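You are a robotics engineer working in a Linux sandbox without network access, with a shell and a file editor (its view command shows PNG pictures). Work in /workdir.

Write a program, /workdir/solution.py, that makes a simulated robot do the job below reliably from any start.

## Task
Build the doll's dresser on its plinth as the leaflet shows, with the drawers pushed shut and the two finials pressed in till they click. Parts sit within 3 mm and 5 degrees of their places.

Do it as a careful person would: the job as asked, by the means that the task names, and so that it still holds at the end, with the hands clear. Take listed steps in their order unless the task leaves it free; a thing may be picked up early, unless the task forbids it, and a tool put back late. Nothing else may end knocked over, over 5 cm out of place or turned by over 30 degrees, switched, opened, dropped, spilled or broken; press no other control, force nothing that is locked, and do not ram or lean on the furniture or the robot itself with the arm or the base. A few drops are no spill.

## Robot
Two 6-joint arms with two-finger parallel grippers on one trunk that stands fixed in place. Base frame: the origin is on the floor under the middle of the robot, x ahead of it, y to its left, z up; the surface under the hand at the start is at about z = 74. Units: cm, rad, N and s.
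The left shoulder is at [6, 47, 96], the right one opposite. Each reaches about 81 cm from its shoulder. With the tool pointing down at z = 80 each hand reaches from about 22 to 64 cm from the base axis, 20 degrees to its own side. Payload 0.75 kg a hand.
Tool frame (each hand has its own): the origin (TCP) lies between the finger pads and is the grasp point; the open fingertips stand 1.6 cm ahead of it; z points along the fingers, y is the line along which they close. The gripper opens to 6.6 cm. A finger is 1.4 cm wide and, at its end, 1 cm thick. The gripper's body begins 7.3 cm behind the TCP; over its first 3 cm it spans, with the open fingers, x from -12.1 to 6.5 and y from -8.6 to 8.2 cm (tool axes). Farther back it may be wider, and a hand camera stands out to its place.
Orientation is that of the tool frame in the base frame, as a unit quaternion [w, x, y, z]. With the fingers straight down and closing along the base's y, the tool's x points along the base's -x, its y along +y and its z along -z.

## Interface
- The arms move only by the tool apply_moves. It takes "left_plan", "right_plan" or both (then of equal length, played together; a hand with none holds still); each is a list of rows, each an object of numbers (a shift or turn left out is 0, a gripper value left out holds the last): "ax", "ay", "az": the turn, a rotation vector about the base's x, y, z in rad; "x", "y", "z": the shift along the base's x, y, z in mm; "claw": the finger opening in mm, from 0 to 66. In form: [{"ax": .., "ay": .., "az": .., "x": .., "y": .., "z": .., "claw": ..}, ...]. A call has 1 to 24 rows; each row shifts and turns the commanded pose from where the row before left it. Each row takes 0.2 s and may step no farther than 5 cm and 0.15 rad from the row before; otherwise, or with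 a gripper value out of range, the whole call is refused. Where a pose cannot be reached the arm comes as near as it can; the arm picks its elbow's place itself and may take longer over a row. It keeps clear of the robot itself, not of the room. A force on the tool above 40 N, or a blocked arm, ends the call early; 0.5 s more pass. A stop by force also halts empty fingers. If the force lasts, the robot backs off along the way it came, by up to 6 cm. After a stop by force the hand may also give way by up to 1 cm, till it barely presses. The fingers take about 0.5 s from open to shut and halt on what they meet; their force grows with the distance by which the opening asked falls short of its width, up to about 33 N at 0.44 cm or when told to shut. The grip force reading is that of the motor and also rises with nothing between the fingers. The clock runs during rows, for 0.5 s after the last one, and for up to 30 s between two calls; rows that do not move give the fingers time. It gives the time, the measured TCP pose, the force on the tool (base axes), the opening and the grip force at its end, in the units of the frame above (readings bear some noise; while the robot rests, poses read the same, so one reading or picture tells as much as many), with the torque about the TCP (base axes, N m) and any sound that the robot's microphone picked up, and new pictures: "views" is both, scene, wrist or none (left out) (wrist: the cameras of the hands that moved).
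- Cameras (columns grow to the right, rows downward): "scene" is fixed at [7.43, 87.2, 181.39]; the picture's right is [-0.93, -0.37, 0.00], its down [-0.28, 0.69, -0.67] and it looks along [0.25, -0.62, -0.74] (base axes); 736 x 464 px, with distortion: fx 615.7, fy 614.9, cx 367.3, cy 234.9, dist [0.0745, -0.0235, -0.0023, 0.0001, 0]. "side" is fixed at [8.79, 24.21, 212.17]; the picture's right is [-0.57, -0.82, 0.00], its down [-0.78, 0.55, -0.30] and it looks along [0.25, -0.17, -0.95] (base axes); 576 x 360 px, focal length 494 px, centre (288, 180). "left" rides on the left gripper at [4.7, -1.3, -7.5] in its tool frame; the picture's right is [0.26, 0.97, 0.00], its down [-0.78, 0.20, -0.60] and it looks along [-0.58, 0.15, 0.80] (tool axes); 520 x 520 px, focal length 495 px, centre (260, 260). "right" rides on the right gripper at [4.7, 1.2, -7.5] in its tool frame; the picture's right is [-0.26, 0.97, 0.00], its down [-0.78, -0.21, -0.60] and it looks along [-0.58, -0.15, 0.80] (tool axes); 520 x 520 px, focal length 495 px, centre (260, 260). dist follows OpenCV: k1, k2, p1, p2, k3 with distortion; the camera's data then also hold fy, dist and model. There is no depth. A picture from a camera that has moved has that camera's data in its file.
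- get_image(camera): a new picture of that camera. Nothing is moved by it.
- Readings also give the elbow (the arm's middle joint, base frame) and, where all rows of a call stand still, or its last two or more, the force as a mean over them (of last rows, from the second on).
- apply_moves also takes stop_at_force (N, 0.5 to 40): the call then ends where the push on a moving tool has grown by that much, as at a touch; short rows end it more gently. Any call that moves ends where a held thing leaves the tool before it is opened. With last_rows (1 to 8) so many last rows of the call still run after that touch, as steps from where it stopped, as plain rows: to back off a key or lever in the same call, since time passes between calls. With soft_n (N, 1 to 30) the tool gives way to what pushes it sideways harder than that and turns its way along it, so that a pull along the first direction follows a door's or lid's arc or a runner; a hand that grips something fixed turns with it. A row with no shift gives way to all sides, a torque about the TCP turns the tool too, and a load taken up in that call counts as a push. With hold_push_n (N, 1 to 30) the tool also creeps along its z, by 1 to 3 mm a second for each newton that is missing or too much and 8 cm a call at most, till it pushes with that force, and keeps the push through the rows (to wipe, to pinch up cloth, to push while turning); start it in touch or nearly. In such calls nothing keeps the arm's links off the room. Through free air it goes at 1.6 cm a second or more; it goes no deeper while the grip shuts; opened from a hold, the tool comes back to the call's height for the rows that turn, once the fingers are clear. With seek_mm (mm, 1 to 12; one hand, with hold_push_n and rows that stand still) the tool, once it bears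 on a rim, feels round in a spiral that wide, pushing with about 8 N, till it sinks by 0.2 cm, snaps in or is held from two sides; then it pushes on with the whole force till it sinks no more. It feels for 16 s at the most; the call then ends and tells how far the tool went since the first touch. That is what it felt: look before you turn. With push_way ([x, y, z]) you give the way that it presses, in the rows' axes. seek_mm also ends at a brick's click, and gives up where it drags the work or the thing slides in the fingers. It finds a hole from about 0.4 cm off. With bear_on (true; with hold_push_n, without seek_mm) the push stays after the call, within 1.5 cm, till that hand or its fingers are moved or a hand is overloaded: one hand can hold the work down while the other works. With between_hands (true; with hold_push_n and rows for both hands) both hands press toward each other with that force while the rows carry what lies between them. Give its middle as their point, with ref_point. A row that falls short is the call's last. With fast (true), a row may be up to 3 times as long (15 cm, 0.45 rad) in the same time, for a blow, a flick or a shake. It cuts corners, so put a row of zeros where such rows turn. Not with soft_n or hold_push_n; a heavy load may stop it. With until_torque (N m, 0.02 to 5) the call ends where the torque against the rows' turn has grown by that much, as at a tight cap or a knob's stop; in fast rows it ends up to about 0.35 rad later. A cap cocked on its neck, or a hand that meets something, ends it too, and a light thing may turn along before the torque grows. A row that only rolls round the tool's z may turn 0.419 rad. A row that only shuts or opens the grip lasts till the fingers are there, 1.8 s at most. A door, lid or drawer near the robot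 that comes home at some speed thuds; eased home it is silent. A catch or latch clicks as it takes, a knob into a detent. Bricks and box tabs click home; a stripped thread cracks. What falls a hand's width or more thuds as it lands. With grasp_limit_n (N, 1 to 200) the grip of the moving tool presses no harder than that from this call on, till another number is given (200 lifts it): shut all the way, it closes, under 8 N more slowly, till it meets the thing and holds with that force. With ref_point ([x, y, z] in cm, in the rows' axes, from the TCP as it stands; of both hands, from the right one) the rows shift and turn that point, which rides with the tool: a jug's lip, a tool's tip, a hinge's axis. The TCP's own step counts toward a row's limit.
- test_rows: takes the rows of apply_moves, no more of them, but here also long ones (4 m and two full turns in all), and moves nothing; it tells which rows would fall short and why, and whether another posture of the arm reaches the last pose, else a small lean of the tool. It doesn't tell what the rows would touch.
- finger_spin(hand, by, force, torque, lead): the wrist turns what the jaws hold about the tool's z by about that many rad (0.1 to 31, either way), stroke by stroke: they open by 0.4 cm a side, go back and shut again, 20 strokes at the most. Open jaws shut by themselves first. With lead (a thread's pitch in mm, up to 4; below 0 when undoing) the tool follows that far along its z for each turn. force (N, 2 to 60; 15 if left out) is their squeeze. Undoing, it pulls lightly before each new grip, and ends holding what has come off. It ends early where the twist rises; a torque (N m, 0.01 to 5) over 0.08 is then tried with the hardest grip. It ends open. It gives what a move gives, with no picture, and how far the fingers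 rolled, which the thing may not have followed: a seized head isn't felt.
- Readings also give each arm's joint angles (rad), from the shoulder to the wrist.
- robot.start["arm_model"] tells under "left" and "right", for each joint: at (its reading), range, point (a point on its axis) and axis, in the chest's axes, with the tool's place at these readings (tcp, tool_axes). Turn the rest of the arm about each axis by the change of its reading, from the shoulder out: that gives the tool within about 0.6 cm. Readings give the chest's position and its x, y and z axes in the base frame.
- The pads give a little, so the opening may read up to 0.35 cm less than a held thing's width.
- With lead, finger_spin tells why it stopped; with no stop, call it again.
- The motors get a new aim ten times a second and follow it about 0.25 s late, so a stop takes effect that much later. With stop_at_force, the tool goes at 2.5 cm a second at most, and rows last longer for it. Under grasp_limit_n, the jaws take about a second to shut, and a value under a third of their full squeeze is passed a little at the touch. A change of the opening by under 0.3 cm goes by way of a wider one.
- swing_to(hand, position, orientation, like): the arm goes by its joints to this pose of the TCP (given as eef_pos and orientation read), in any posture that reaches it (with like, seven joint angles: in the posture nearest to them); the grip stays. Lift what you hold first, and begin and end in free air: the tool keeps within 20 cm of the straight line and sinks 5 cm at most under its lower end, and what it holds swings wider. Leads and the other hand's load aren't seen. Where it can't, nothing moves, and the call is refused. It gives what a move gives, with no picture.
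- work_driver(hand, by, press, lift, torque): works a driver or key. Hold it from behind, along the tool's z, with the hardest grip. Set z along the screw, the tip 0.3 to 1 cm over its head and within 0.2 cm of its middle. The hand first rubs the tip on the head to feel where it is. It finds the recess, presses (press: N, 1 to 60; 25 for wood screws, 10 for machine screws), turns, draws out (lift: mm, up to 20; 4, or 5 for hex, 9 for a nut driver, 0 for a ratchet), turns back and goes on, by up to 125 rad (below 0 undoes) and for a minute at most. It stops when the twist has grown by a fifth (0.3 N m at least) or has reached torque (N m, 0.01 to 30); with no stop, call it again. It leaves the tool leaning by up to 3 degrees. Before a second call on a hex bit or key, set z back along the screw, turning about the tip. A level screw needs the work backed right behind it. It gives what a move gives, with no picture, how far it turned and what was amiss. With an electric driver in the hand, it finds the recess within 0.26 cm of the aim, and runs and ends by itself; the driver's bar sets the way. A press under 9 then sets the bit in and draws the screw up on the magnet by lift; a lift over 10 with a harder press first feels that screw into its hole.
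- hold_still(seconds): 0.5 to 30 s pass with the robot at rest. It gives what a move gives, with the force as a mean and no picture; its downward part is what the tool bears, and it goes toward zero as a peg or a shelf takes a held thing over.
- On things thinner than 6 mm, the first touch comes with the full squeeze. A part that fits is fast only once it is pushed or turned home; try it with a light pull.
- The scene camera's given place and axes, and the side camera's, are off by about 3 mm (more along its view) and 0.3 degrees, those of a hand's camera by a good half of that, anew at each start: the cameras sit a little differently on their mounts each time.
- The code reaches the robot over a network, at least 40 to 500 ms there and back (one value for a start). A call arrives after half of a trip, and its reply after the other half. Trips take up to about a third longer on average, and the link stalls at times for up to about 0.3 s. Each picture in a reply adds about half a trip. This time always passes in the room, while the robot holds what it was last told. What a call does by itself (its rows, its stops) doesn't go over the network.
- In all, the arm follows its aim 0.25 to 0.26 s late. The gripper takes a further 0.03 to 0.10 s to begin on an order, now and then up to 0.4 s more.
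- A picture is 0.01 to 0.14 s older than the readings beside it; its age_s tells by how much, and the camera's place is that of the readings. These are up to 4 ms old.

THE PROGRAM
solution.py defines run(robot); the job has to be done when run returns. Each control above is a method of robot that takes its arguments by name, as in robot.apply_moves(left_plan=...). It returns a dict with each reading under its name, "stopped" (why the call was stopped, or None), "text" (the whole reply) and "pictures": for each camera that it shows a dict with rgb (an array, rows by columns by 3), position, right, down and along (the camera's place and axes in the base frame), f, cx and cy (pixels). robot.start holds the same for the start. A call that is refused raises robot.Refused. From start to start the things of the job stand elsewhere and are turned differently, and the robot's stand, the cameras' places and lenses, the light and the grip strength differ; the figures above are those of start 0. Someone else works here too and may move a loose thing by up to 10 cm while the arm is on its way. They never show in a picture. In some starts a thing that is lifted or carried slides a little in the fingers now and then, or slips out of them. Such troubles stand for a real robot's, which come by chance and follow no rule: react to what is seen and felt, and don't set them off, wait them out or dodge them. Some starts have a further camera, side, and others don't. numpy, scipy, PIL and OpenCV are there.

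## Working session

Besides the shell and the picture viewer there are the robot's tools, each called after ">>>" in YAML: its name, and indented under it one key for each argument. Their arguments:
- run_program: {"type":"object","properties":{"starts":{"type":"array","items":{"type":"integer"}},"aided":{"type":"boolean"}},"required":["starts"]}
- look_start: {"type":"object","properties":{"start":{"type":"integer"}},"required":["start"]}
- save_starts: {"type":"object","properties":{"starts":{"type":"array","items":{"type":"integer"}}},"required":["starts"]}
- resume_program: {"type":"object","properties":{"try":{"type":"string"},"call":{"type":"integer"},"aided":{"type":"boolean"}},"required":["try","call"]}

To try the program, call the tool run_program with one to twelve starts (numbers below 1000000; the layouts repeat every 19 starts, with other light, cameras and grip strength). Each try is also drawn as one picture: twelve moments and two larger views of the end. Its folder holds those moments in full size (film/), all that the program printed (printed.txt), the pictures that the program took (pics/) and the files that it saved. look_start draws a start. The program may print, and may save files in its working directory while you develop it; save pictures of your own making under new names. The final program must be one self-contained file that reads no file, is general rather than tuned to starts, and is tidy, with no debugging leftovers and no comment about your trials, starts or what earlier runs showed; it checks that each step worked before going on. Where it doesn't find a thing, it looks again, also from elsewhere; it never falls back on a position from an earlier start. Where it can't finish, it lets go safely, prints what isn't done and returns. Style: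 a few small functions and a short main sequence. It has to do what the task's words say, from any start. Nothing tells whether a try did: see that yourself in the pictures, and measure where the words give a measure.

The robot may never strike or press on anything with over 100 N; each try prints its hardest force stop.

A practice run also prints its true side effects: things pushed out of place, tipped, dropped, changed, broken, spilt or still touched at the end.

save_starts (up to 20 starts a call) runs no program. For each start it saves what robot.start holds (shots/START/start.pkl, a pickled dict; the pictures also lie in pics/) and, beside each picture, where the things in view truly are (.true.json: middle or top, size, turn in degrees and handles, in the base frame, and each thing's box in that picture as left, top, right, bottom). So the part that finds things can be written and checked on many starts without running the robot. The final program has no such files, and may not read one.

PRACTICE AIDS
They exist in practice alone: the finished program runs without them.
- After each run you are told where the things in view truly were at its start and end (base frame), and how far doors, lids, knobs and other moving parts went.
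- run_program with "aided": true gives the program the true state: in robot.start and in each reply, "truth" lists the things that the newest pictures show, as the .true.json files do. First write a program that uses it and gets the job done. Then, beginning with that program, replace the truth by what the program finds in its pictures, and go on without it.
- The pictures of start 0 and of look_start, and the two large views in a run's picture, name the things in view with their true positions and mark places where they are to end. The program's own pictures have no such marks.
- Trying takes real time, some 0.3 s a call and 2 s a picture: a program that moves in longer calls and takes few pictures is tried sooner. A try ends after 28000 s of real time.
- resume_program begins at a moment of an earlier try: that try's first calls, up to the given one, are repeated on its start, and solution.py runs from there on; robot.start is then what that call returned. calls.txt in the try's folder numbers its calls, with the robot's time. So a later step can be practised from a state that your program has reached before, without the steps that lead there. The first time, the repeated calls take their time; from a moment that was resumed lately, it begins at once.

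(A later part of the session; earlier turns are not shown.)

```bash
cd /workdir && cat src/i_skills.py
```

```text
# ---------------------------------------------------------------- looking for parts

LOOKOUTS = [(-7, 22), (-7, -24), (-9, 3), (-7, -8), (4, 20), (4, -20), (-18, 26), (-18, -26), (-18, 0), (6, 0),
            (-4, 38), (-4, -38)]
FROM_ABOVE, FROM_ASIDE = np.array([-.5, -.3, 1]), np.array([-1, -.4, .5])


def check(cell, *arms):
    """Looks; a part that has gone from its place on the mat is sought in the same pictures."""
    cell.look(*arms)
    cell.seek([part for part in cell.parts if part.missed and part.lying])


def look_down_on(cell, x, y):
    """Looks at a place of the mat with the nearer of the free hands."""
    arm = min(cell.arms, key=lambda arm: abs(arm.base[1, 3] - y) + 100 * bool(cell.load(arm)))
    posture = viewpoint(cell, arm, np.array([x, y, 0.]), FROM_ABOVE * (1, arm.sign, 1), (34, 40))
    go_to_work(cell, arm, [arm.tool(posture)], OPEN)
    check(cell, arm)
    if not arm.calibrated:
        cell.calibrate(*cell.views)
    cell.search(*cell.views)


def view_closely(cell, point):
    """Looks at a point with each free hand, from its own side."""
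    free = [arm for arm in cell.arms if not cell.load(arm)]
    for arm in free:
        other, side = arm.other, np.array([-1, -arm.sign, 1.1])
        beside = arm_balls(other, other.angles, OPEN, cell.load(other))
        travel(cell, arm, viewpoint(cell, arm, point, side, (25, 30, 35), beside, keenness=5), OPEN)
    check(cell, *free)


def best_rival(cell, part, guesses):
    """The part as it best fits the last pictures, when tried in these poses."""
    return cell.fitting(cell.views, [Thing(part.name, T, 4 * part.doubt, part.holder) for T in guesses], but=part)[0]


def refind(cell, part, guesses, clearly=True):
    """Tries other poses for a part whose edges fit the last pictures poorly; tells whether it is seen then."""
    if not part.clearly_seen:
        best = best_rival(cell, part, [part.pose, *guesses])
        if (best.clearly_seen if clearly else best.seen) and best.fits_better_than(part):
            part.adopt(best)
    return part.seen


def examine(cell, part):
    """Finds which way up a part lies that has gone astray, and how high on other things."""
    view_closely(cell, part.pose[:3, 3])
    if part in cell.parts:
        middle = shift(*(part.shape.low + part.shape.high) / 2)
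        flipped = best_rival(cell, part, [part.pose @ middle @ turn(axis, 180) @ inv(middle) for axis in (X, Y, Z)])
        if flipped.merit > 1.08 * part.merit + 5:
            part.adopt(flipped)
        part.expect(part.pose, ON_MAT)
        cell.seek([] if part.clearly_seen else [part])


def survey(cell):
    """Looks over the mat, place by place, till all parts are known and both cameras are calibrated."""
    for x, y in LOOKOUTS:
        if cell.lost or not all(arm.calibrated for arm in cell.arms):
            look_down_on(cell, x, y)
        for part in [part for part in cell.parts if part.doubt is ASTRAY and all(arm.calibrated for arm in cell.arms)]:
            with contextlib.suppress(Mishap):
                examine(cell, part)


def go_watched(cell, arm, poses, point, opening=None):
    """Takes an arm to the first of its working poses, and the other hand's camera to where it sees a point."""
    watcher, postures = arm.other, arm.solve(np.array(poses))
    if not np.isfinite(postures).all():
        raise Mishap(f"that is out of the {arm.name} arm's reach")

    def watch():
        side, beside = FROM_ASIDE * (1, watcher.sign, 1), arm_balls(arm, [*postures[::-1], arm.angles], OPEN, cell.load(arm))
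        travel(cell, watcher, viewpoint(cell, watcher, point, side, (20, 24, 29, 35), beside), OPEN)

    try:
        watch()
        travel(cell, arm, postures[0], opening)
    except Mishap:
        travel(cell, watcher, RESTING)
        travel(cell, arm, postures[0], opening)
        with contextlib.suppress(Mishap):
            watch()


def slips(part):
    """The poses in the hand to which a part is likely to have slid or swung."""
    slides = [shift(x, 0, z) for x, z in ((.6, 0), (-.6, 0), (0, .6), (0, 1.2), (.6, .8), (-.6, .8))]
    swings = [turn(Y, angle) for angle in both(5, 10, 16, 23, 31, 40, 50, 62, 75, 90)]
    askew = part.home[:3, :3] @ skew(part.name, inv(part.home))
    squarings = [moved(np.eye(4), np.r_[0, 0, 0, -share * askew]) for share in (.5, 1) if part.doubt is ASKEW]
    return [shift(*PAD) @ slip @ shift(*-PAD) @ part.home for slip in squarings + slides + swings]


def check_hold(cell, part, *arms, most=1.5):
    """Finds how a part sits in the fingers, by these arms' cameras or both; it may have slid by so much at most."""
    if part.holder.opening < EMPTY:
        raise Mishap(f"the {part.name} has slipped out of the fingers")
    check(cell, *arms or cell.arms)
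    if not refind(cell, part, slips(part)) and part.edges_in_view > 1.5 * part.enough_edges:
        raise Mishap(f"the {part.name} is not to be seen in the {part.holder.name} hand")
    slip, part.home = norm(part.from_home() * (1, 1, 1, 4, 4, 4)), part.pose
    if slip > most:
        raise Mishap(f"the {part.name} has shifted in the fingers")


def study_hold(cell, part, lean):
    """Finds a part that may have slid far in the fingers, by the other hand's look at the plane in which it slides."""
    arm, watcher = part.holder, part.holder.other
    natural = unit(FROM_ASIDE * (1, 2 * watcher.sign, 1))
    side = arm.where[:3, 1] * np.sign(arm.where[:3, 1] @ natural) + lean * natural
    beside = arm_balls(arm, arm.angles, OPEN)
    travel(cell, watcher, viewpoint(cell, watcher, part.where[:3, 3], side, (26, 31, 37), beside, keenness=5), OPEN)
    check(cell, *cell.arms)
    best, axes = best_rival(cell, part, [part.pose, *slips(part)]), np.eye(3)[abs(part.pose[1, :3]) < .7]
    for axis in [*axes, *axes]:
        slid = best_rival(cell, part, [best.pose @ shift(*far * axis) for far in both(.7, 1.4, 2.1, 2.8, 3.6)])
        best = slid if slid.merit > best.merit + part.enough_edges / 2 else best
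    if best.merit > part.merit + part.enough_edges / 2:
        part.adopt(best)
    if not part.seen:
        raise Mishap(f"the {part.name} is not to be seen in the {arm.name} hand")
    part.home = part.pose


# ---------------------------------------------------------------- handling

GENTLY, FIRMLY = 8, 200


def take(cell, part, leg, then=()):
    """Closes a hand on a part, where it lies or where the other hand holds it."""
    arm, planned, name = leg.arm, part.where, part.name

    def tool(before):
        return part.where @ leg.tool @ shift(z=-before)

    go_to_work(cell, arm, [tool(BACK_OFF), tool(0), *then], OPEN)
    for _ in range(3):
        if part.holder:
            check_hold(cell, part)
        else:
            check(cell, arm)
            cell.seek([part] if part in cell.parts and not part.seen else [])
        if part not in cell.parts or part.name != name or norm(step_to(planned, part.where) * (1, 1, 1, 6, 6, 6)) > 2:
            raise Mishap(f"the {name} is not where it was")
        if norm(step_to(arm.where, tool(BACK_OFF))[:3]) < 1:
            break
        arm.go(tool(BACK_OFF))
    askew = norm(skew(name, leg.tool))
    may_jam = askew > .06 and leg.width < 1
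    arm.run_up(tool(1.5), tool(0)[:3, 2], .17 - .3 * askew, clear_of(leg.width + may_jam))
    arm.slide(tool(0))
    if norm(step_to(arm.where, tool(0))[:3]) > .45:
        raise arm.snag(f"does not get its fingers round the {name}")
    arm.grip(0, grasp_limit_n=GENTLY if may_jam else FIRMLY)
    if not leg.width - .4 < arm.opening < leg.width + .7:
        raise Mishap(f"the fingers closed to {arm.opening} cm on the {name}")


def back_off(arm, width):
    arm.grip(clear_of(width))
    arm.slide(arm.where @ shift(z=-1.2))
    arm.go(arm.where @ shift(z=1.2 - BACK_OFF))


def hold(part, leg):
    part.expect(inv(leg.tool), ASKEW if norm(skew(part.name, leg.tool)) > .06 else GRIPPED, leg.arm)
    part.width, leg.arm.clicked = leg.width, False


def pick_up(cell, part, leg, berth):
    lift = shift(*-berth.way * berth.length)
    take(cell, part, leg, [lift @ part.where @ leg.tool])
    hold(part, leg)
    leg.arm.slide(lift @ leg.arm.where)
    if part.doubt is ASKEW:
        leg.arm.grip(0, grasp_limit_n=FIRMLY)
        check_hold(cell, part, leg.arm, most=3)


def let_go(part):
    arm = part.holder
    part.expect(part.where, LET_GO)
    part.clicked = arm.clicked
    back_off(arm, part.width)


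def meeting(cell, part, leg):
    """The holder's joint angles at which the other hand can best take the part over."""
    giver, count = part.holder, 6000
    tools = np.array([inv(part.pose), leg.tool])
    middle = np.mean([arm.base[:3, 3] for arm in cell.arms], 0)
    at = np.c_[dice.uniform(-17, -8, count), middle[1] + dice.uniform(-8, 8, count), dice.uniform(9, 20, count)]
    poses = pose(at, Rotation.random(count, random_state=dice).as_matrix()) @ shift(*-tools[:, :3, 3].mean(0))
    visits = [(arm, arm.solve(poses @ tool @ shift(z=-back))) for arm, tool in zip((giver, leg.arm), tools) for back in (0, BACK_OFF)]
    cost = sum(strain(q) + .05 * np.square(np.nan_to_num(q[:, 3])) for _, q in visits) + at[:, 2] / 10
    cost += sum(np.maximum((poses @ tool @ arm.camera.pose)[:, 2, 2] + .4, 0) for arm, tool in zip((giver, leg.arm), tools))
    best = np.argsort(cost)[:min(200, np.isfinite(cost).sum())]
    if len(best):
        gaps = [room_for_arm(arm, q[best], OPEN, cell.obstacles()) for arm, q in visits]
        gaps.append(room(place(poses[best], part.shape.points), 0, cell.obstacles()))
        gaps.append(.8 + ball_gaps(arm_balls(giver, visits[0][1][best], clear_of(part.width)),
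                                   arm_balls(leg.arm, visits[2][1][best], clear_of(leg.width))).diagonal())
        cost = cost[best] + tightness(np.min(gaps, 0), 1.8, 3)
        if np.isfinite(cost).any():
            return visits[0][1][best[cost.argmin()]]
    raise Mishap(f"the hands cannot meet with the {part.name}")


def hand_over(cell, part, leg):
    giver, width = part.holder, part.width
    go_to_work(cell, giver, [giver.tool(meeting(cell, part, leg))])
    check_hold(cell, part, giver)
    take(cell, part, leg)
    hold(part, leg)
    back_off(giver, width)


def lay_down(cell, part, berth, look=True):
    arm = part.holder

    def tool(above):
        return shift(z=above) @ berth.pose @ inv(part.pose)

    go_to_work(cell, arm, [tool(berth.length), tool(0) @ shift(z=-BACK_OFF), tool(0)])
    if look:
        check_hold(cell, part, arm, most=1)
    with contextlib.suppress(*[Mishap] * (not look)):
        arm.go(tool(.5))
        arm.slide(tool(-.15))
    let_go(part)
    part.expect(pose((*part.pose[:2, 3], berth.pose[2, 3]), berth.pose[:3, :3]), ON_MAT)


# ---------------------------------------------------------------- joining

FINGERTIPS = np.array([(x, y, 1.6) for x in both(.6) for y in both(.85)])
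PEEP = 3.5


def mates(cell, step):
    return [part for part in cell.parts if part.name == step.mates and part.goal is not None]


def joints(cell, step):
    """For each mate of a step, the point where the part will first touch it, and how far that lies off its place."""
    for mate in mates(cell, step):
        point = np.clip(place(inv(mate.goal), step.goal[:3, 3] - 10 * step.way), mate.shape.low, mate.shape.high)
        yield place(mate.goal, point), place(mate.pose, point) - place(mate.goal, point)


def mates_offset(cell, step):
    return np.mean([off for _, off in joints(cell, step)], 0)


def still_to_go(cell, part, step):
    """How far the part is from home along its way, at the joint where it is farthest."""
    return max((point + off - place(part.where @ inv(step.goal), point)) @ step.way for point, off in joints(cell, step))


def short_of_goal(part, step):
    return step_to(part.where, step.goal)[:3] @ step.way


def in_line(cell, part, step):
    """Whether a part lies in its joints, be it not yet home."""
    aside = np.cross(step_to(step.goal, part.where)[:3] - mates_offset(cell, step), step.way)
    askew = np.cross(part.where[:3, 2], Z) if part.name == "finial" else step_to(step.goal, part.where)[3:]
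    return norm(aside) < .4 and norm(askew) < .13 and -.35 < still_to_go(cell, part, step) < step.gates[-1] - .2


def found_in_joints(cell, part, step):
    """Seeks a part in the last pictures along the line on which it goes in."""
    return refind(cell, part, [shift(*-step.way * back) @ step.goal for back in (0, .4, .8, 1.3, 1.8)])


def watch_joint(cell, part, step):
    """Looks at a held part and at its mates, which one that is slid in may have tipped back."""
    for mate in mates(cell, step):
        mate.pose = mate.home
    check_hold(cell, part, most=.7)
    for mate in mates(cell, step) if step.way[0] else ():
        heel = mate.goal @ shift(mate.shape.high[0], 0, mate.shape.low[2] + .9)
        refind(cell, mate, [heel @ turn(Y, angle) @ inv(heel) @ mate.goal for angle in (3, 6, 9, 12, 15)], clearly=False)
    if all(mate.missed for mate in mates(cell, step)):
        raise Mishap(f"the {step.mates} is not in its place")
    return still_to_go(cell, part, step)


def tool_for(part, step, before, aside=0):
    """The tool's pose at which a held part is so far before its goal."""
    return shift(*aside - step.way * before) @ step.goal @ inv(part.pose)


def pass_gate(cell, part, step, gate):
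    """Pushes a held part through a gate; where it sticks, it is drawn back and aimed a little otherwise.
    Past the first gate the mates lean sideways as the part leads them, so it follows them that way no longer."""
    arm, first = part.holder, gate == step.gates[0]
    length = .65 if first else min(.65, step.gates[0] - gate - .8)
    for attempt in range(7):
        offset = mates_offset(cell, step) * (1 if first else np.maximum(step.way, Z))
        aside = offset + step.high * Z + np.cross(dice.normal(0, .025 * min(attempt, 3), 3), step.way)
        arm.run_up(tool_for(part, step, gate + .35, aside), step.way, .07, length=length)
        for depth in (.5, .8):
            (arm.weave if "shelf" in part.name and not first else arm.slide)(tool_for(part, step, gate - depth, aside))
            if arm.clicked:
                return
            left = watch_joint(cell, part, step)
            tipped = step.way[0] and attempt < 3 and any(mate.missed for mate in mates(cell, step))
            if left < gate - .3 and not tipped:
                return
            if tipped or left > gate - .05 or (mates_offset(cell, step) - offset) @ step.way > .3:
                break
        arm.slide(shift(*-step.way * (gate + .6 - short_of_goal(part, step))) @ arm.where)
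        watch_joint(cell, part, step)
    raise Mishap(f"the {part.name} does not go in")


def fit_in(cell, part, step):
    """Leads a held part through its gates, while the other hand's camera watches too, and lets go."""
    arm, last = part.holder, tool_for(part, step, step.short)
    mouth = step.goal[:3, 3] + step.way * ((part.shape.starts @ step.way).max() - step.gates[0])
    stops = [step.gates[0] + above for above in (5, 3.2) if step.way[2] and part.shape.high[1] > 5]
    stops = [stop for stop in stops if np.isfinite(strain(arm.solve(tool_for(part, step, stop))))][:1] + [step.gates[0] + 1.2]
    go_watched(cell, arm, [*[tool_for(part, step, stop) for stop in stops], last @ shift(z=-BACK_OFF), last], mouth)
    watch_joint(cell, part, step)
    for stop in stops[1:]:
        arm.go(tool_for(part, step, stop))
        watch_joint(cell, part, step)
    for gate in step.gates:
        if still_to_go(cell, part, step) > gate - .3:
            pass_gate(cell, part, step, gate)
    rest = still_to_go(cell, part, step) - step.short
    end = tool_for(part, step, short_of_goal(part, step) - rest - .12, step.high / 2 * Z)
    if rest > .1 and not arm.clicked:
        (arm.weave if "shelf" in part.name else arm.slide)(end)
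    for force in (2, 4, 6) if part.name == "finial" else ():
        if not arm.clicked:
            arm.slide(end, force * step.way)
    let_go(part)


@functools.cache
def pokes():
    """Poses of a shut hand that points more or less along z and has the foremost bit of its tips at the origin."""
    turns = np.array([turn(Z, bearing) @ turn(Y, tilt) @ turn(Z, roll - bearing) for tilt in range(0, 60, 12)
                      for bearing in range(0, 360, 30 if tilt else 360) for roll in range(0, 360, 30)])
    corners = place(turns, FINGERTIPS)
    weights = np.exp(corners[..., 2:] / .3)
    foremost = np.c_[((weights * corners).sum(1) / weights.sum(1))[:, :2], corners[..., 2].max(1)]
    return pose(-foremost) @ turns


def press(cell, part, step, force):
    """Pushes a part home with shut fingers, after a look between them."""
    facing = turn(Y, 90 if step.way[0] else 180) @ pokes()

    def tool(part_at, before):
        return shift(*place(part_at, step.spot) - before * step.way) @ facing

    options = []
    for arm in cell.arms:
        start, end = arm.solve(tool(part.where, 2.5)), arm.solve(tool(step.goal, .5))
        cost = strain(start) + 3 * strain(end) + .4 * abs(np.nan_to_num(start) - arm.angles).sum(1)
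        cost += 5 - 5 * facing[:, :3, 2] @ step.way + 2 * step.way[0] * abs(facing[:, 2, 2])
        fine = np.isfinite(cost)
        cost[fine] += tightness(room_for_arm(arm, start[fine], PEEP, cell.obstacles()), .5, 1.5)
        cost[fine] += tightness(room_for_arm(arm, end[fine], 0, cell.obstacles(but=part) + [Thing(part.name, step.goal)]), .2, .5)
        options.append((cost.min(), arm, cost.argmin()))
    cost, arm, choice = min(options, key=lambda option: option[0])
    if not np.isfinite(cost):
        raise Mishap(f"no fingertip gets at the {part.name}")
    facing, arm.clicked = facing[choice], False
    go_watched(cell, arm, [tool(part.where, 2.5), tool(step.goal, 0)], place(part.where, step.spot), PEEP)
    check(cell, *cell.arms)
    arm.run_up(tool(part.where, .6), step.way, .12, 0)
    arm.slide(tool(shift(*mates_offset(cell, step) * (1 - abs(step.way))) @ step.goal, -.15), force * step.way)
    arm.slide(shift(*-step.way) @ arm.where)
    arm.go(tool(step.goal, 2.5 + short_of_goal(part, step)), PEEP)
    part.pose, part.clicked = step.goal, part.clicked or arm.clicked
```

```bash
cd /workdir && cat src/j_main.py src/g_room.py
```

```text
# ---------------------------------------------------------------- the job

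ATTEMPTS, ROUNDS = 8, 60


def loose(cell, name):
    return [part for part in cell.parts if part.name == name and part.goal is None]


def choose(cell, step):
    """The best plan for one of the loose parts of the step's kind, or else for a thing in its way."""
    parts = cell.held or loose(cell, step.name)
    if not parts:
        raise Mishap(f"no {step.name} is to be seen")
    for askew in (False, True):
        options = [plan(cell, part, step, askew) if part.name == step.name else plan_aside(cell, part) for part in parts]
        best = min(options, key=lambda option: option.cost)
        if not np.isfinite(best.cost) and not askew and (hindrance := in_the_way(cell, parts, step)):
            best = plan_aside(cell, parts[0] if cell.held else hindrance)
        if np.isfinite(best.cost):
            return best
    raise Mishap(f"the {step.name} cannot be brought to its place as it lies")


def clear_lane(cell, step):
    """Lays aside what lies on the mat where the fingers need room to lead a part in."""
    lane = place(step.goal, step.spot) - np.outer(range(6), step.way)
    for part in [part for part in cell.parts if part.lying and room(lane[None], 3.6, [part]) < 0]:
        aside = plan_aside(cell, part)
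        if np.isfinite(aside.cost):
            pick_up(cell, part, aside.leg, way_up(part))
            lay_down(cell, part, aside.then)


def bring(cell, step):
    """Takes a loose part of the step's kind to its place, regripping it on the way as needed."""
    if not cell.held:
        survey(cell)
        clear_lane(cell, step)
    for _ in range(12):
        if not cell.held:
            survey(cell)
        _, part, leg, then = choose(cell, step)
        if not part.holder:
            pick_up(cell, part, leg, way_out(part, step))
            continue
        hold(part, leg)
        if then is None:
            fit_in(cell, part, step)
            return part
        (hand_over if isinstance(then, Leg) else lay_down)(cell, part, then)
    raise Mishap(f"the {step.name} gets no nearer")


def seat(cell, part, step):
    """Looks whether a part that was let go in its joints is home, and pushes it there if it isn't."""
    for attempt in range(6):
        part.home = shift(*-step.way * short_of_goal(part, step)) @ step.goal
        part.doubt = WOBBLY + spread(*.25 * step.way, 0, 0, 0)
        part.pose = part.home if part.name == "finial" else part.pose
        check(cell, *cell.arms)
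        if not part.clearly_seen or attempt == 2:
            view_closely(cell, step.goal[:3, 3])
            if not found_in_joints(cell, part, step):
                part.expect(part.pose, ASKEW)
                cell.seek([] if refind(cell, part, []) else [part])
        if part not in cell.parts or not in_line(cell, part, step):
            raise Mishap(f"the {part.name} is not in its joints")
        home = max(still_to_go(cell, part, step), short_of_goal(part, step)) < .15
        if part.clicked or home and (part.name != "finial" or attempt > 3):
            part.home = part.goal = step.goal
            part.doubt = WOBBLY
            return
        part.home = part.pose
        press(cell, part, step, step.force + attempt * max(step.force / 2, .4))
    raise Mishap(f"the {part.name} does not go home")


def inspect(cell):
    """Looks the dresser over; a part that has come out of its place counts as loose again."""
    view_closely(cell, Z * max(part.goal[2, 3] for part in cell.parts if part.goal is not None) / 2)
    built = [(step, cell.built(step)) for step in STEPS if cell.built(step)]
    for step, part in built:
        if found_in_joints(cell, part, step) and short_of_goal(part, step) > .2:
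            part.expect(part.pose, LET_GO)
            part.goal, part.clicked = None, False
    cell.seek([part for _, part in built if part.missed])


def put_aside(cell, part):
    aside = plan_aside(cell, part)
    if not np.isfinite(aside.cost):
        raise Mishap(f"there is no room to lay the {part.name} down")
    lay_down(cell, part, aside.then, look=False)


def make_sure_of(cell, part, step):
    """Leaves a held part in its joints, or draws it clear and looks at it; if that fails, it is laid down."""
    arm = part.holder
    if part.name == step.name and (arm.clicked or in_line(cell, part, step)):
        let_go(part)
        return
    if norm(part.where[:3, 3] - step.goal[:3, 3]) < step.gates[0] + 5:
        for length in (step.gates[0] + 1.2 - short_of_goal(part, step), -3 * step.way[2]):
            with contextlib.suppress(Mishap):
                arm.slide(shift(*-step.way * max(length, 0)) @ arm.where)
    for lean in (.5, 3):
        with contextlib.suppress(Mishap):
            study_hold(cell, part, lean)
            return
    put_aside(cell, part)


def recover(cell, step):
    """Gets the hands clear of what they touch after a mishap, and makes sure of what they hold."""
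    cell.parts = [part for part in cell.parts if not (part.holder and part.holder.opening < EMPTY)]
    for arm in [arm for arm in cell.arms if not cell.load(arm)]:
        with contextlib.suppress(Mishap):
            if room_for_arm(arm, arm.angles[None], arm.opening, cell.obstacles() + cell.held) < .8:
                back_off(arm, arm.opening)
            if cell.setbacks > 1:
                travel(cell, arm, RESTING)
    for part in cell.held:
        make_sure_of(cell, part, step)


def advance(cell):
    """Does the first step of the leaflet that is still open."""
    if cell.setbacks:
        recover(cell, cell.open_steps[0])
    if any(part.missed and part.goal is not None for part in cell.parts):
        inspect(cell)
    step = cell.open_steps[0]
    started = [part for part in loose(cell, step.name) if not part.holder and in_line(cell, part, step)]
    seat(cell, started[0] if started else bring(cell, step), step)


def set_up(robot):
    """Finds the kit by the first camera that shows it, or gives None."""
    cameras = [name for name in ("scene", "side", "left", "right") if name in robot.start["pictures"]]
    for name in 2 * cameras:
        kit = find_kit(robot.get_image(camera=name)["pictures"][name])
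        if kit is not None:
            return Cell(robot, kit)


def stand_clear(cell):
    """Lays down what is still held, and takes both hands away."""
    for _ in range(3):
        with contextlib.suppress(Mishap, cell.robot.Refused):
            if cell.open_steps:
                recover(cell, cell.open_steps[0])
            for part in cell.held:
                put_aside(cell, part)
            for arm in cell.arms:
                travel(cell, arm, RESTING)
            return


def build(cell):
    for _ in range(ROUNDS):
        try:
            if cell.open_steps:
                advance(cell)
            if not cell.open_steps:
                inspect(cell)
            cell.setbacks = 0
        except (Mishap, cell.robot.Refused) as trouble:
            print(f"Trying again: {trouble}.")
            cell.setbacks += 1
        if cell.setbacks == ATTEMPTS or not (cell.setbacks or cell.open_steps):
            return


def run(robot):
    cell = set_up(robot)
    if cell is None:
        print("Nothing is done: the kit is not to be seen.")
        return
    build(cell)
    stand_clear(cell)
    left = ", ".join(step.name for step in cell.open_steps)
    print(f"Not done: {left}." if left else "The dresser is built.")

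# ---------------------------------------------------------------- keeping clear

BODY_BALLS = np.array([*[(-.4, y, -8.6, 2.9) for y in (-6, -3, 0, 3, 6)], (-9, 0, -11.3, 4), (-5, 0, -11.5, 2.6),
                       (-1, 0, -12, 3.8), (0, 0, -16, 3.8), (0, 0, -20, 4)])
RAIL_RIM = np.array([(x, y, z) for x, z in ((3, -7.7), (3, -8.7), (3, -9.7), (-2.9, -7.7), (-2.9, -9.7))
                     for y in np.linspace(-8, 8, 15)])
FINGER_BALLS = np.array([(0, .45, 1, .85), (0, .45, -.3, .9), (.1, 1.3, -2.2, 1.9), (-.4, 1.6, -5.3, 2.8)])
FINGER_POINTS = np.vstack([skin((-.65, .65, 0, .9, -.5, 1.6), .55), skin((-1.15, 1.35, .25, 2.3, -2.7, -1.1), .7),
                           skin((-2.7, 1.6, .25, 2.9, -4.3, -3.4), .9)])


def on_both_fingers(rows, opening):
    """Points or balls of one finger, for both fingers at each opening."""
    half = np.asarray(opening, float)[..., None, None] / 2 * np.eye(rows.shape[1])[1]
    return np.concatenate([rows + half, (rows + half) * (1, -1, 1, 1)[:rows.shape[1]]], -2)


def hand_balls(arm, T, opening, fingers=FINGER_BALLS):
    """The middles and radii of balls that cover the hand at each tool pose."""
    body = np.vstack([BODY_BALLS, (5.3, 1.4 * arm.sign, -8.2, 1.5)])
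    balls = np.concatenate([np.broadcast_to(body, (len(T), *body.shape)),
                            on_both_fingers(fingers, np.broadcast_to(opening, len(T)))], 1)
    return place(T, balls[..., :3]), balls[0, :, 3]


def link_balls(places):
    shoulder, elbow, wrist = places[:, 1], places[:, 2], places[:, 4]
    balls = [shoulder + k * (elbow - shoulder) for k in (.35, .55, .8, 1)] + [elbow + k * (wrist - elbow) for k in np.arange(1, 7) / 7]
    return np.stack(balls, 1), np.array([6] * 4 + [4.5] * 6)


def arm_balls(arm, q, opening, load=None, **fingers):
    _, places, T = arm.chain(np.reshape(q, (-1, 6)))
    pieces = [hand_balls(arm, T, opening, **fingers), link_balls(places)]
    if load:
        points = skin(np.ravel([load.shape.low, load.shape.high], "F"), 2.5)
        pieces.append((place(T @ load.pose, points), np.zeros(len(points))))
    return np.concatenate([middles for middles, _ in pieces], 1), np.concatenate([radii for _, radii in pieces])


def ball_gaps(first, second):
    """The gap between each set of balls of the first and each of the second."""
    (a, a_radii), (b, b_radii) = first, second
    flat_a, flat_b = np.float32(a.reshape(-1, 3)), np.float32(b.reshape(-1, 3))
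    squares = np.square(flat_a).sum(1)[:, None] + np.square(flat_b).sum(1) - 2 * flat_a @ flat_b.T
    distances = np.sqrt(np.maximum(squares, 0)).reshape(*a.shape[:2], *b.shape[:2])
    return ((distances - np.float32(b_radii)).min(3) - a_radii[:, None]).min(1)


def room(points, radii, things, far=3):
    """For each set of balls, the gap to the nearest of the things' boxes."""
    radii, flat = np.broadcast_to(radii, points.shape[:2]).ravel(), np.float32(points.reshape(-1, 3))
    gaps, axes = np.full(len(flat), float(far)), flat.T.copy()
    for thing in things:
        corners, near = place(thing.where, thing.shape.starts), np.arange(len(flat))
        for axis in (2, 1, 0):
            near = near[abs(axes[axis, near] - (corners[:, axis].max() + corners[:, axis].min()) / 2)
                        < np.ptp(corners[:, axis]) / 2 + far + radii[near]]
        local = place(inv(thing.where), flat[near]).T.copy()
        for box in thing.shape.boxes if len(near) else ():
            out = abs(local - box.mean(1)[:, None]) - np.diff(box) / 2
            distance = np.sqrt(np.square(np.maximum(out, 0)).sum(0)) + np.minimum(out.max(0), 0)
            gaps[near] = np.minimum(gaps[near], distance - radii[near])
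    return gaps.reshape(points.shape[:2]).min(1)


FINE_FINGERS = np.vstack([np.c_[FINGER_POINTS, np.zeros(len(FINGER_POINTS))], FINGER_BALLS[-1:]])


def room_for_arm(arm, q, opening, things):
    """The gap between the arm and the things, or the arm's own links, at each posture."""
    if not len(q):
        return np.zeros(0)
    points, radii = arm_balls(arm, q, opening, fingers=FINE_FINGERS)
    hand, links = points[:, :len(BODY_BALLS) + 1], points[:, -10:-3]
    own = norm(hand[:, :, None] - links[:, None], axis=3) - radii[:hand.shape[1], None] - radii[-10:-3]
    points, radii = np.hstack([points, place(arm.tool(q), RAIL_RIM)]), np.r_[radii, [.6] * len(RAIL_RIM)]
    return np.minimum(room(points, radii, things), own.min((1, 2)) + 1)


def strain(q):
    """What a posture costs for being near the joints' limits."""
    margin = np.minimum(q - JOINT_RANGE[0], JOINT_RANGE[1] - q)
    return np.where(margin > 0, 8 * np.square(np.maximum(.35 - margin, 0)), np.inf).sum(-1)


def tightness(gap, least, enough):
    return np.where(gap < least, np.inf, 2 * np.square(np.maximum(1 - gap / enough, 0)))


def way_through(cell, arm, goal, opening):
    """Joint waypoints from where the arm is to goal that keep clear of everything, or None."""
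    load, other, opening = cell.load(arm), arm.other, min(arm.opening, OPEN if opening is None else opening)
    things = cell.obstacles() + [part for part in cell.parts if part.holder is other]
    in_the_way = arm_balls(other, other.angles, other.opening)

    def gaps(q):
        found = np.minimum(room_for_arm(arm, q, opening, things), ball_gaps(arm_balls(arm, q, opening, load), in_the_way)[:, 0] - 1.4)
        return np.minimum(found, room(place(arm.tool(q) @ load.pose, load.shape.points), 0, things)) if load else found

    if not ball_gaps(arm_balls(arm, goal, opening, load), in_the_way).item() > .7:
        return None
    ends = np.array([arm.angles, goal])
    end_gaps, end_places = np.minimum(gaps(ends), 2), arm.tool(ends)[:, :3, 3]

    def clear(q):
        from_ends = norm(arm.tool(q)[:, None, :3, 3] - end_places, axis=2)
        return gaps(q) > np.minimum((end_gaps - .25 + .2 * from_ends).min(1), 2)

    def sweep(a, b):
        return abs(a - b) @ (55, 55, 40, 15, 20, 8)

    lifts = [shift(-back, 0, up) for back in (0, 4, 10) for up in (0, 3, 7, 13, 20)][1:]
    lifts += [turn(Z, way) @ shift(out, 0, up) @ turn(Z, -way) for way in range(0, 360, 60) for out, up in ((2, 4), (4, 10))]
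    near = [arm.solve(np.array([lift @ T for lift in lifts] + [T @ shift(z=-k) for k in (3, 7)])) for T in arm.tool(ends)]
    raised = [np.r_[q[0], lean, bend, q[3:]] for q in ends for lean in (.3, -.1, -.5) for bend in (1.2, 1.6)]
    anywhere = ends[0] + dice.random((80, 1)) * (ends[1] - ends[0]) + dice.normal((0, -.25, .1, 0, 0, 0), .25, (80, 6))
    nodes = np.vstack(near + [raised, anywhere])
    nodes = nodes[np.isfinite(strain(nodes))]
    nodes = np.vstack([ends, nodes[clear(nodes)]])
    lengths, failures, checked = sweep(nodes[:, None], nodes) + 6, np.zeros(len(nodes)), set()
    for _ in range(250):
        before = dijkstra(lengths + (lengths > 0) * failures ** 2, indices=1, return_predecessors=True)[1]
        if before[0] < 0:
            break
        route = [0]
        while route[-1] != 1:
            route.append(before[route[-1]])
        for a, b in set(zip(route, route[1:])) - checked:
            if not clear(np.linspace(nodes[a], nodes[b], int(lengths[a, b] / 1.3))).all():
                lengths[a, b] = lengths[b, a] = 0
                failures[[a, b]] += 1
                break
            checked.add((a, b))
        else:
            return nodes[route]


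def travel(cell, arm, goal, opening=None):
    """Takes an arm through free air to the joint angles goal."""
    waypoints = way_through(cell, arm, goal, opening)
    if waypoints is None:
        raise Mishap(f"no free way for the {arm.name} arm")
    pace, path = (2.2, .09) if cell.load(arm) else (3.5, .12), []
    for a, b in zip(waypoints, waypoints[1:]):
        poses = arm.tool(np.linspace(a, b, 9))
        length = sum(abs(step_to(A, B)) for A, B in zip(poses, poses[1:]))
        count = int(1.4 * max(norm(length[:3]) / pace[0], norm(length[3:]) / pace[1], abs(b - a).max() / .2)) + 2
        path += [a + share * (b - a) for share in eased(count)] + [b]
    arm.follow(path, opening=opening)


RESTING = np.array([.3, -.35, 1.9, 0, 1.5, .3])


def go_to_work(cell, arm, poses, opening=None):
    """Takes an arm to the first of the poses in which it will work; an idle other arm makes room first."""
    other, postures = arm.other, arm.solve(np.array(poses))
    if not np.isfinite(postures).all():
        raise Mishap(f"that is out of the {arm.name} arm's reach")
    gap = ball_gaps(arm_balls(arm, postures, OPEN, cell.load(arm)), arm_balls(other, other.angles, OPEN)).min()
    if not cell.load(other) and (gap < 4.5 or way_through(cell, arm, postures[0], opening) is None):
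        travel(cell, other, RESTING)
    travel(cell, arm, postures[0], opening)


def viewpoint(cell, arm, target, from_side, distances, beside=None, keenness=2):
    """Joint angles from which the arm's camera sees target past the balls beside, preferably from from_side."""
    choices = np.array(list(itertools.product(range(0, 360, 15), range(10, 90, 12), range(0, 360, 45), distances)))
    bearing, rise, roll, distance = choices.T
    cameras = shift(*target) @ turn(Z, bearing) @ turn(Y, 90 + rise) @ turn(Z, roll) @ pose(-distance[:, None] * Z)
    q = arm.solve(cameras @ inv(arm.camera.pose))
    cost = strain(q) + distance / 8 + .3 * abs(np.nan_to_num(q) - arm.angles).sum(1)
    cost += keenness * norm(cameras[:, :3, 2] + unit(from_side), axis=1)
    best = np.argsort(cost)[:400]
    best = best[np.isfinite(cost[best])]
    cost = cost[best] + tightness(room_for_arm(arm, q[best], OPEN, cell.obstacles()), 2, 3)
    if beside and len(best):
        cost += tightness(ball_gaps(arm_balls(arm, q[best], OPEN), beside).min(1), 3.8, 8)
        marks = target + 2.5 * np.vstack([0 * Z, np.eye(3), -np.eye(3), 2 * Y, -2 * Y])
        rays = marks[:, None] + np.linspace(.05, .9, 12)[:, None] * (cameras[best, None, None, :3, 3] - marks[:, None])
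        blocked = ball_gaps((rays.reshape(-1, 12, 3), np.zeros(12)), (beside[0][:1], beside[1])) < 0
        cost += 4 * blocked.reshape(len(best), -1).mean(1)
    if not np.isfinite(cost).any():
        raise Mishap(f"no view for the {arm.name} camera")
    return q[best[cost.argmin()]]
```

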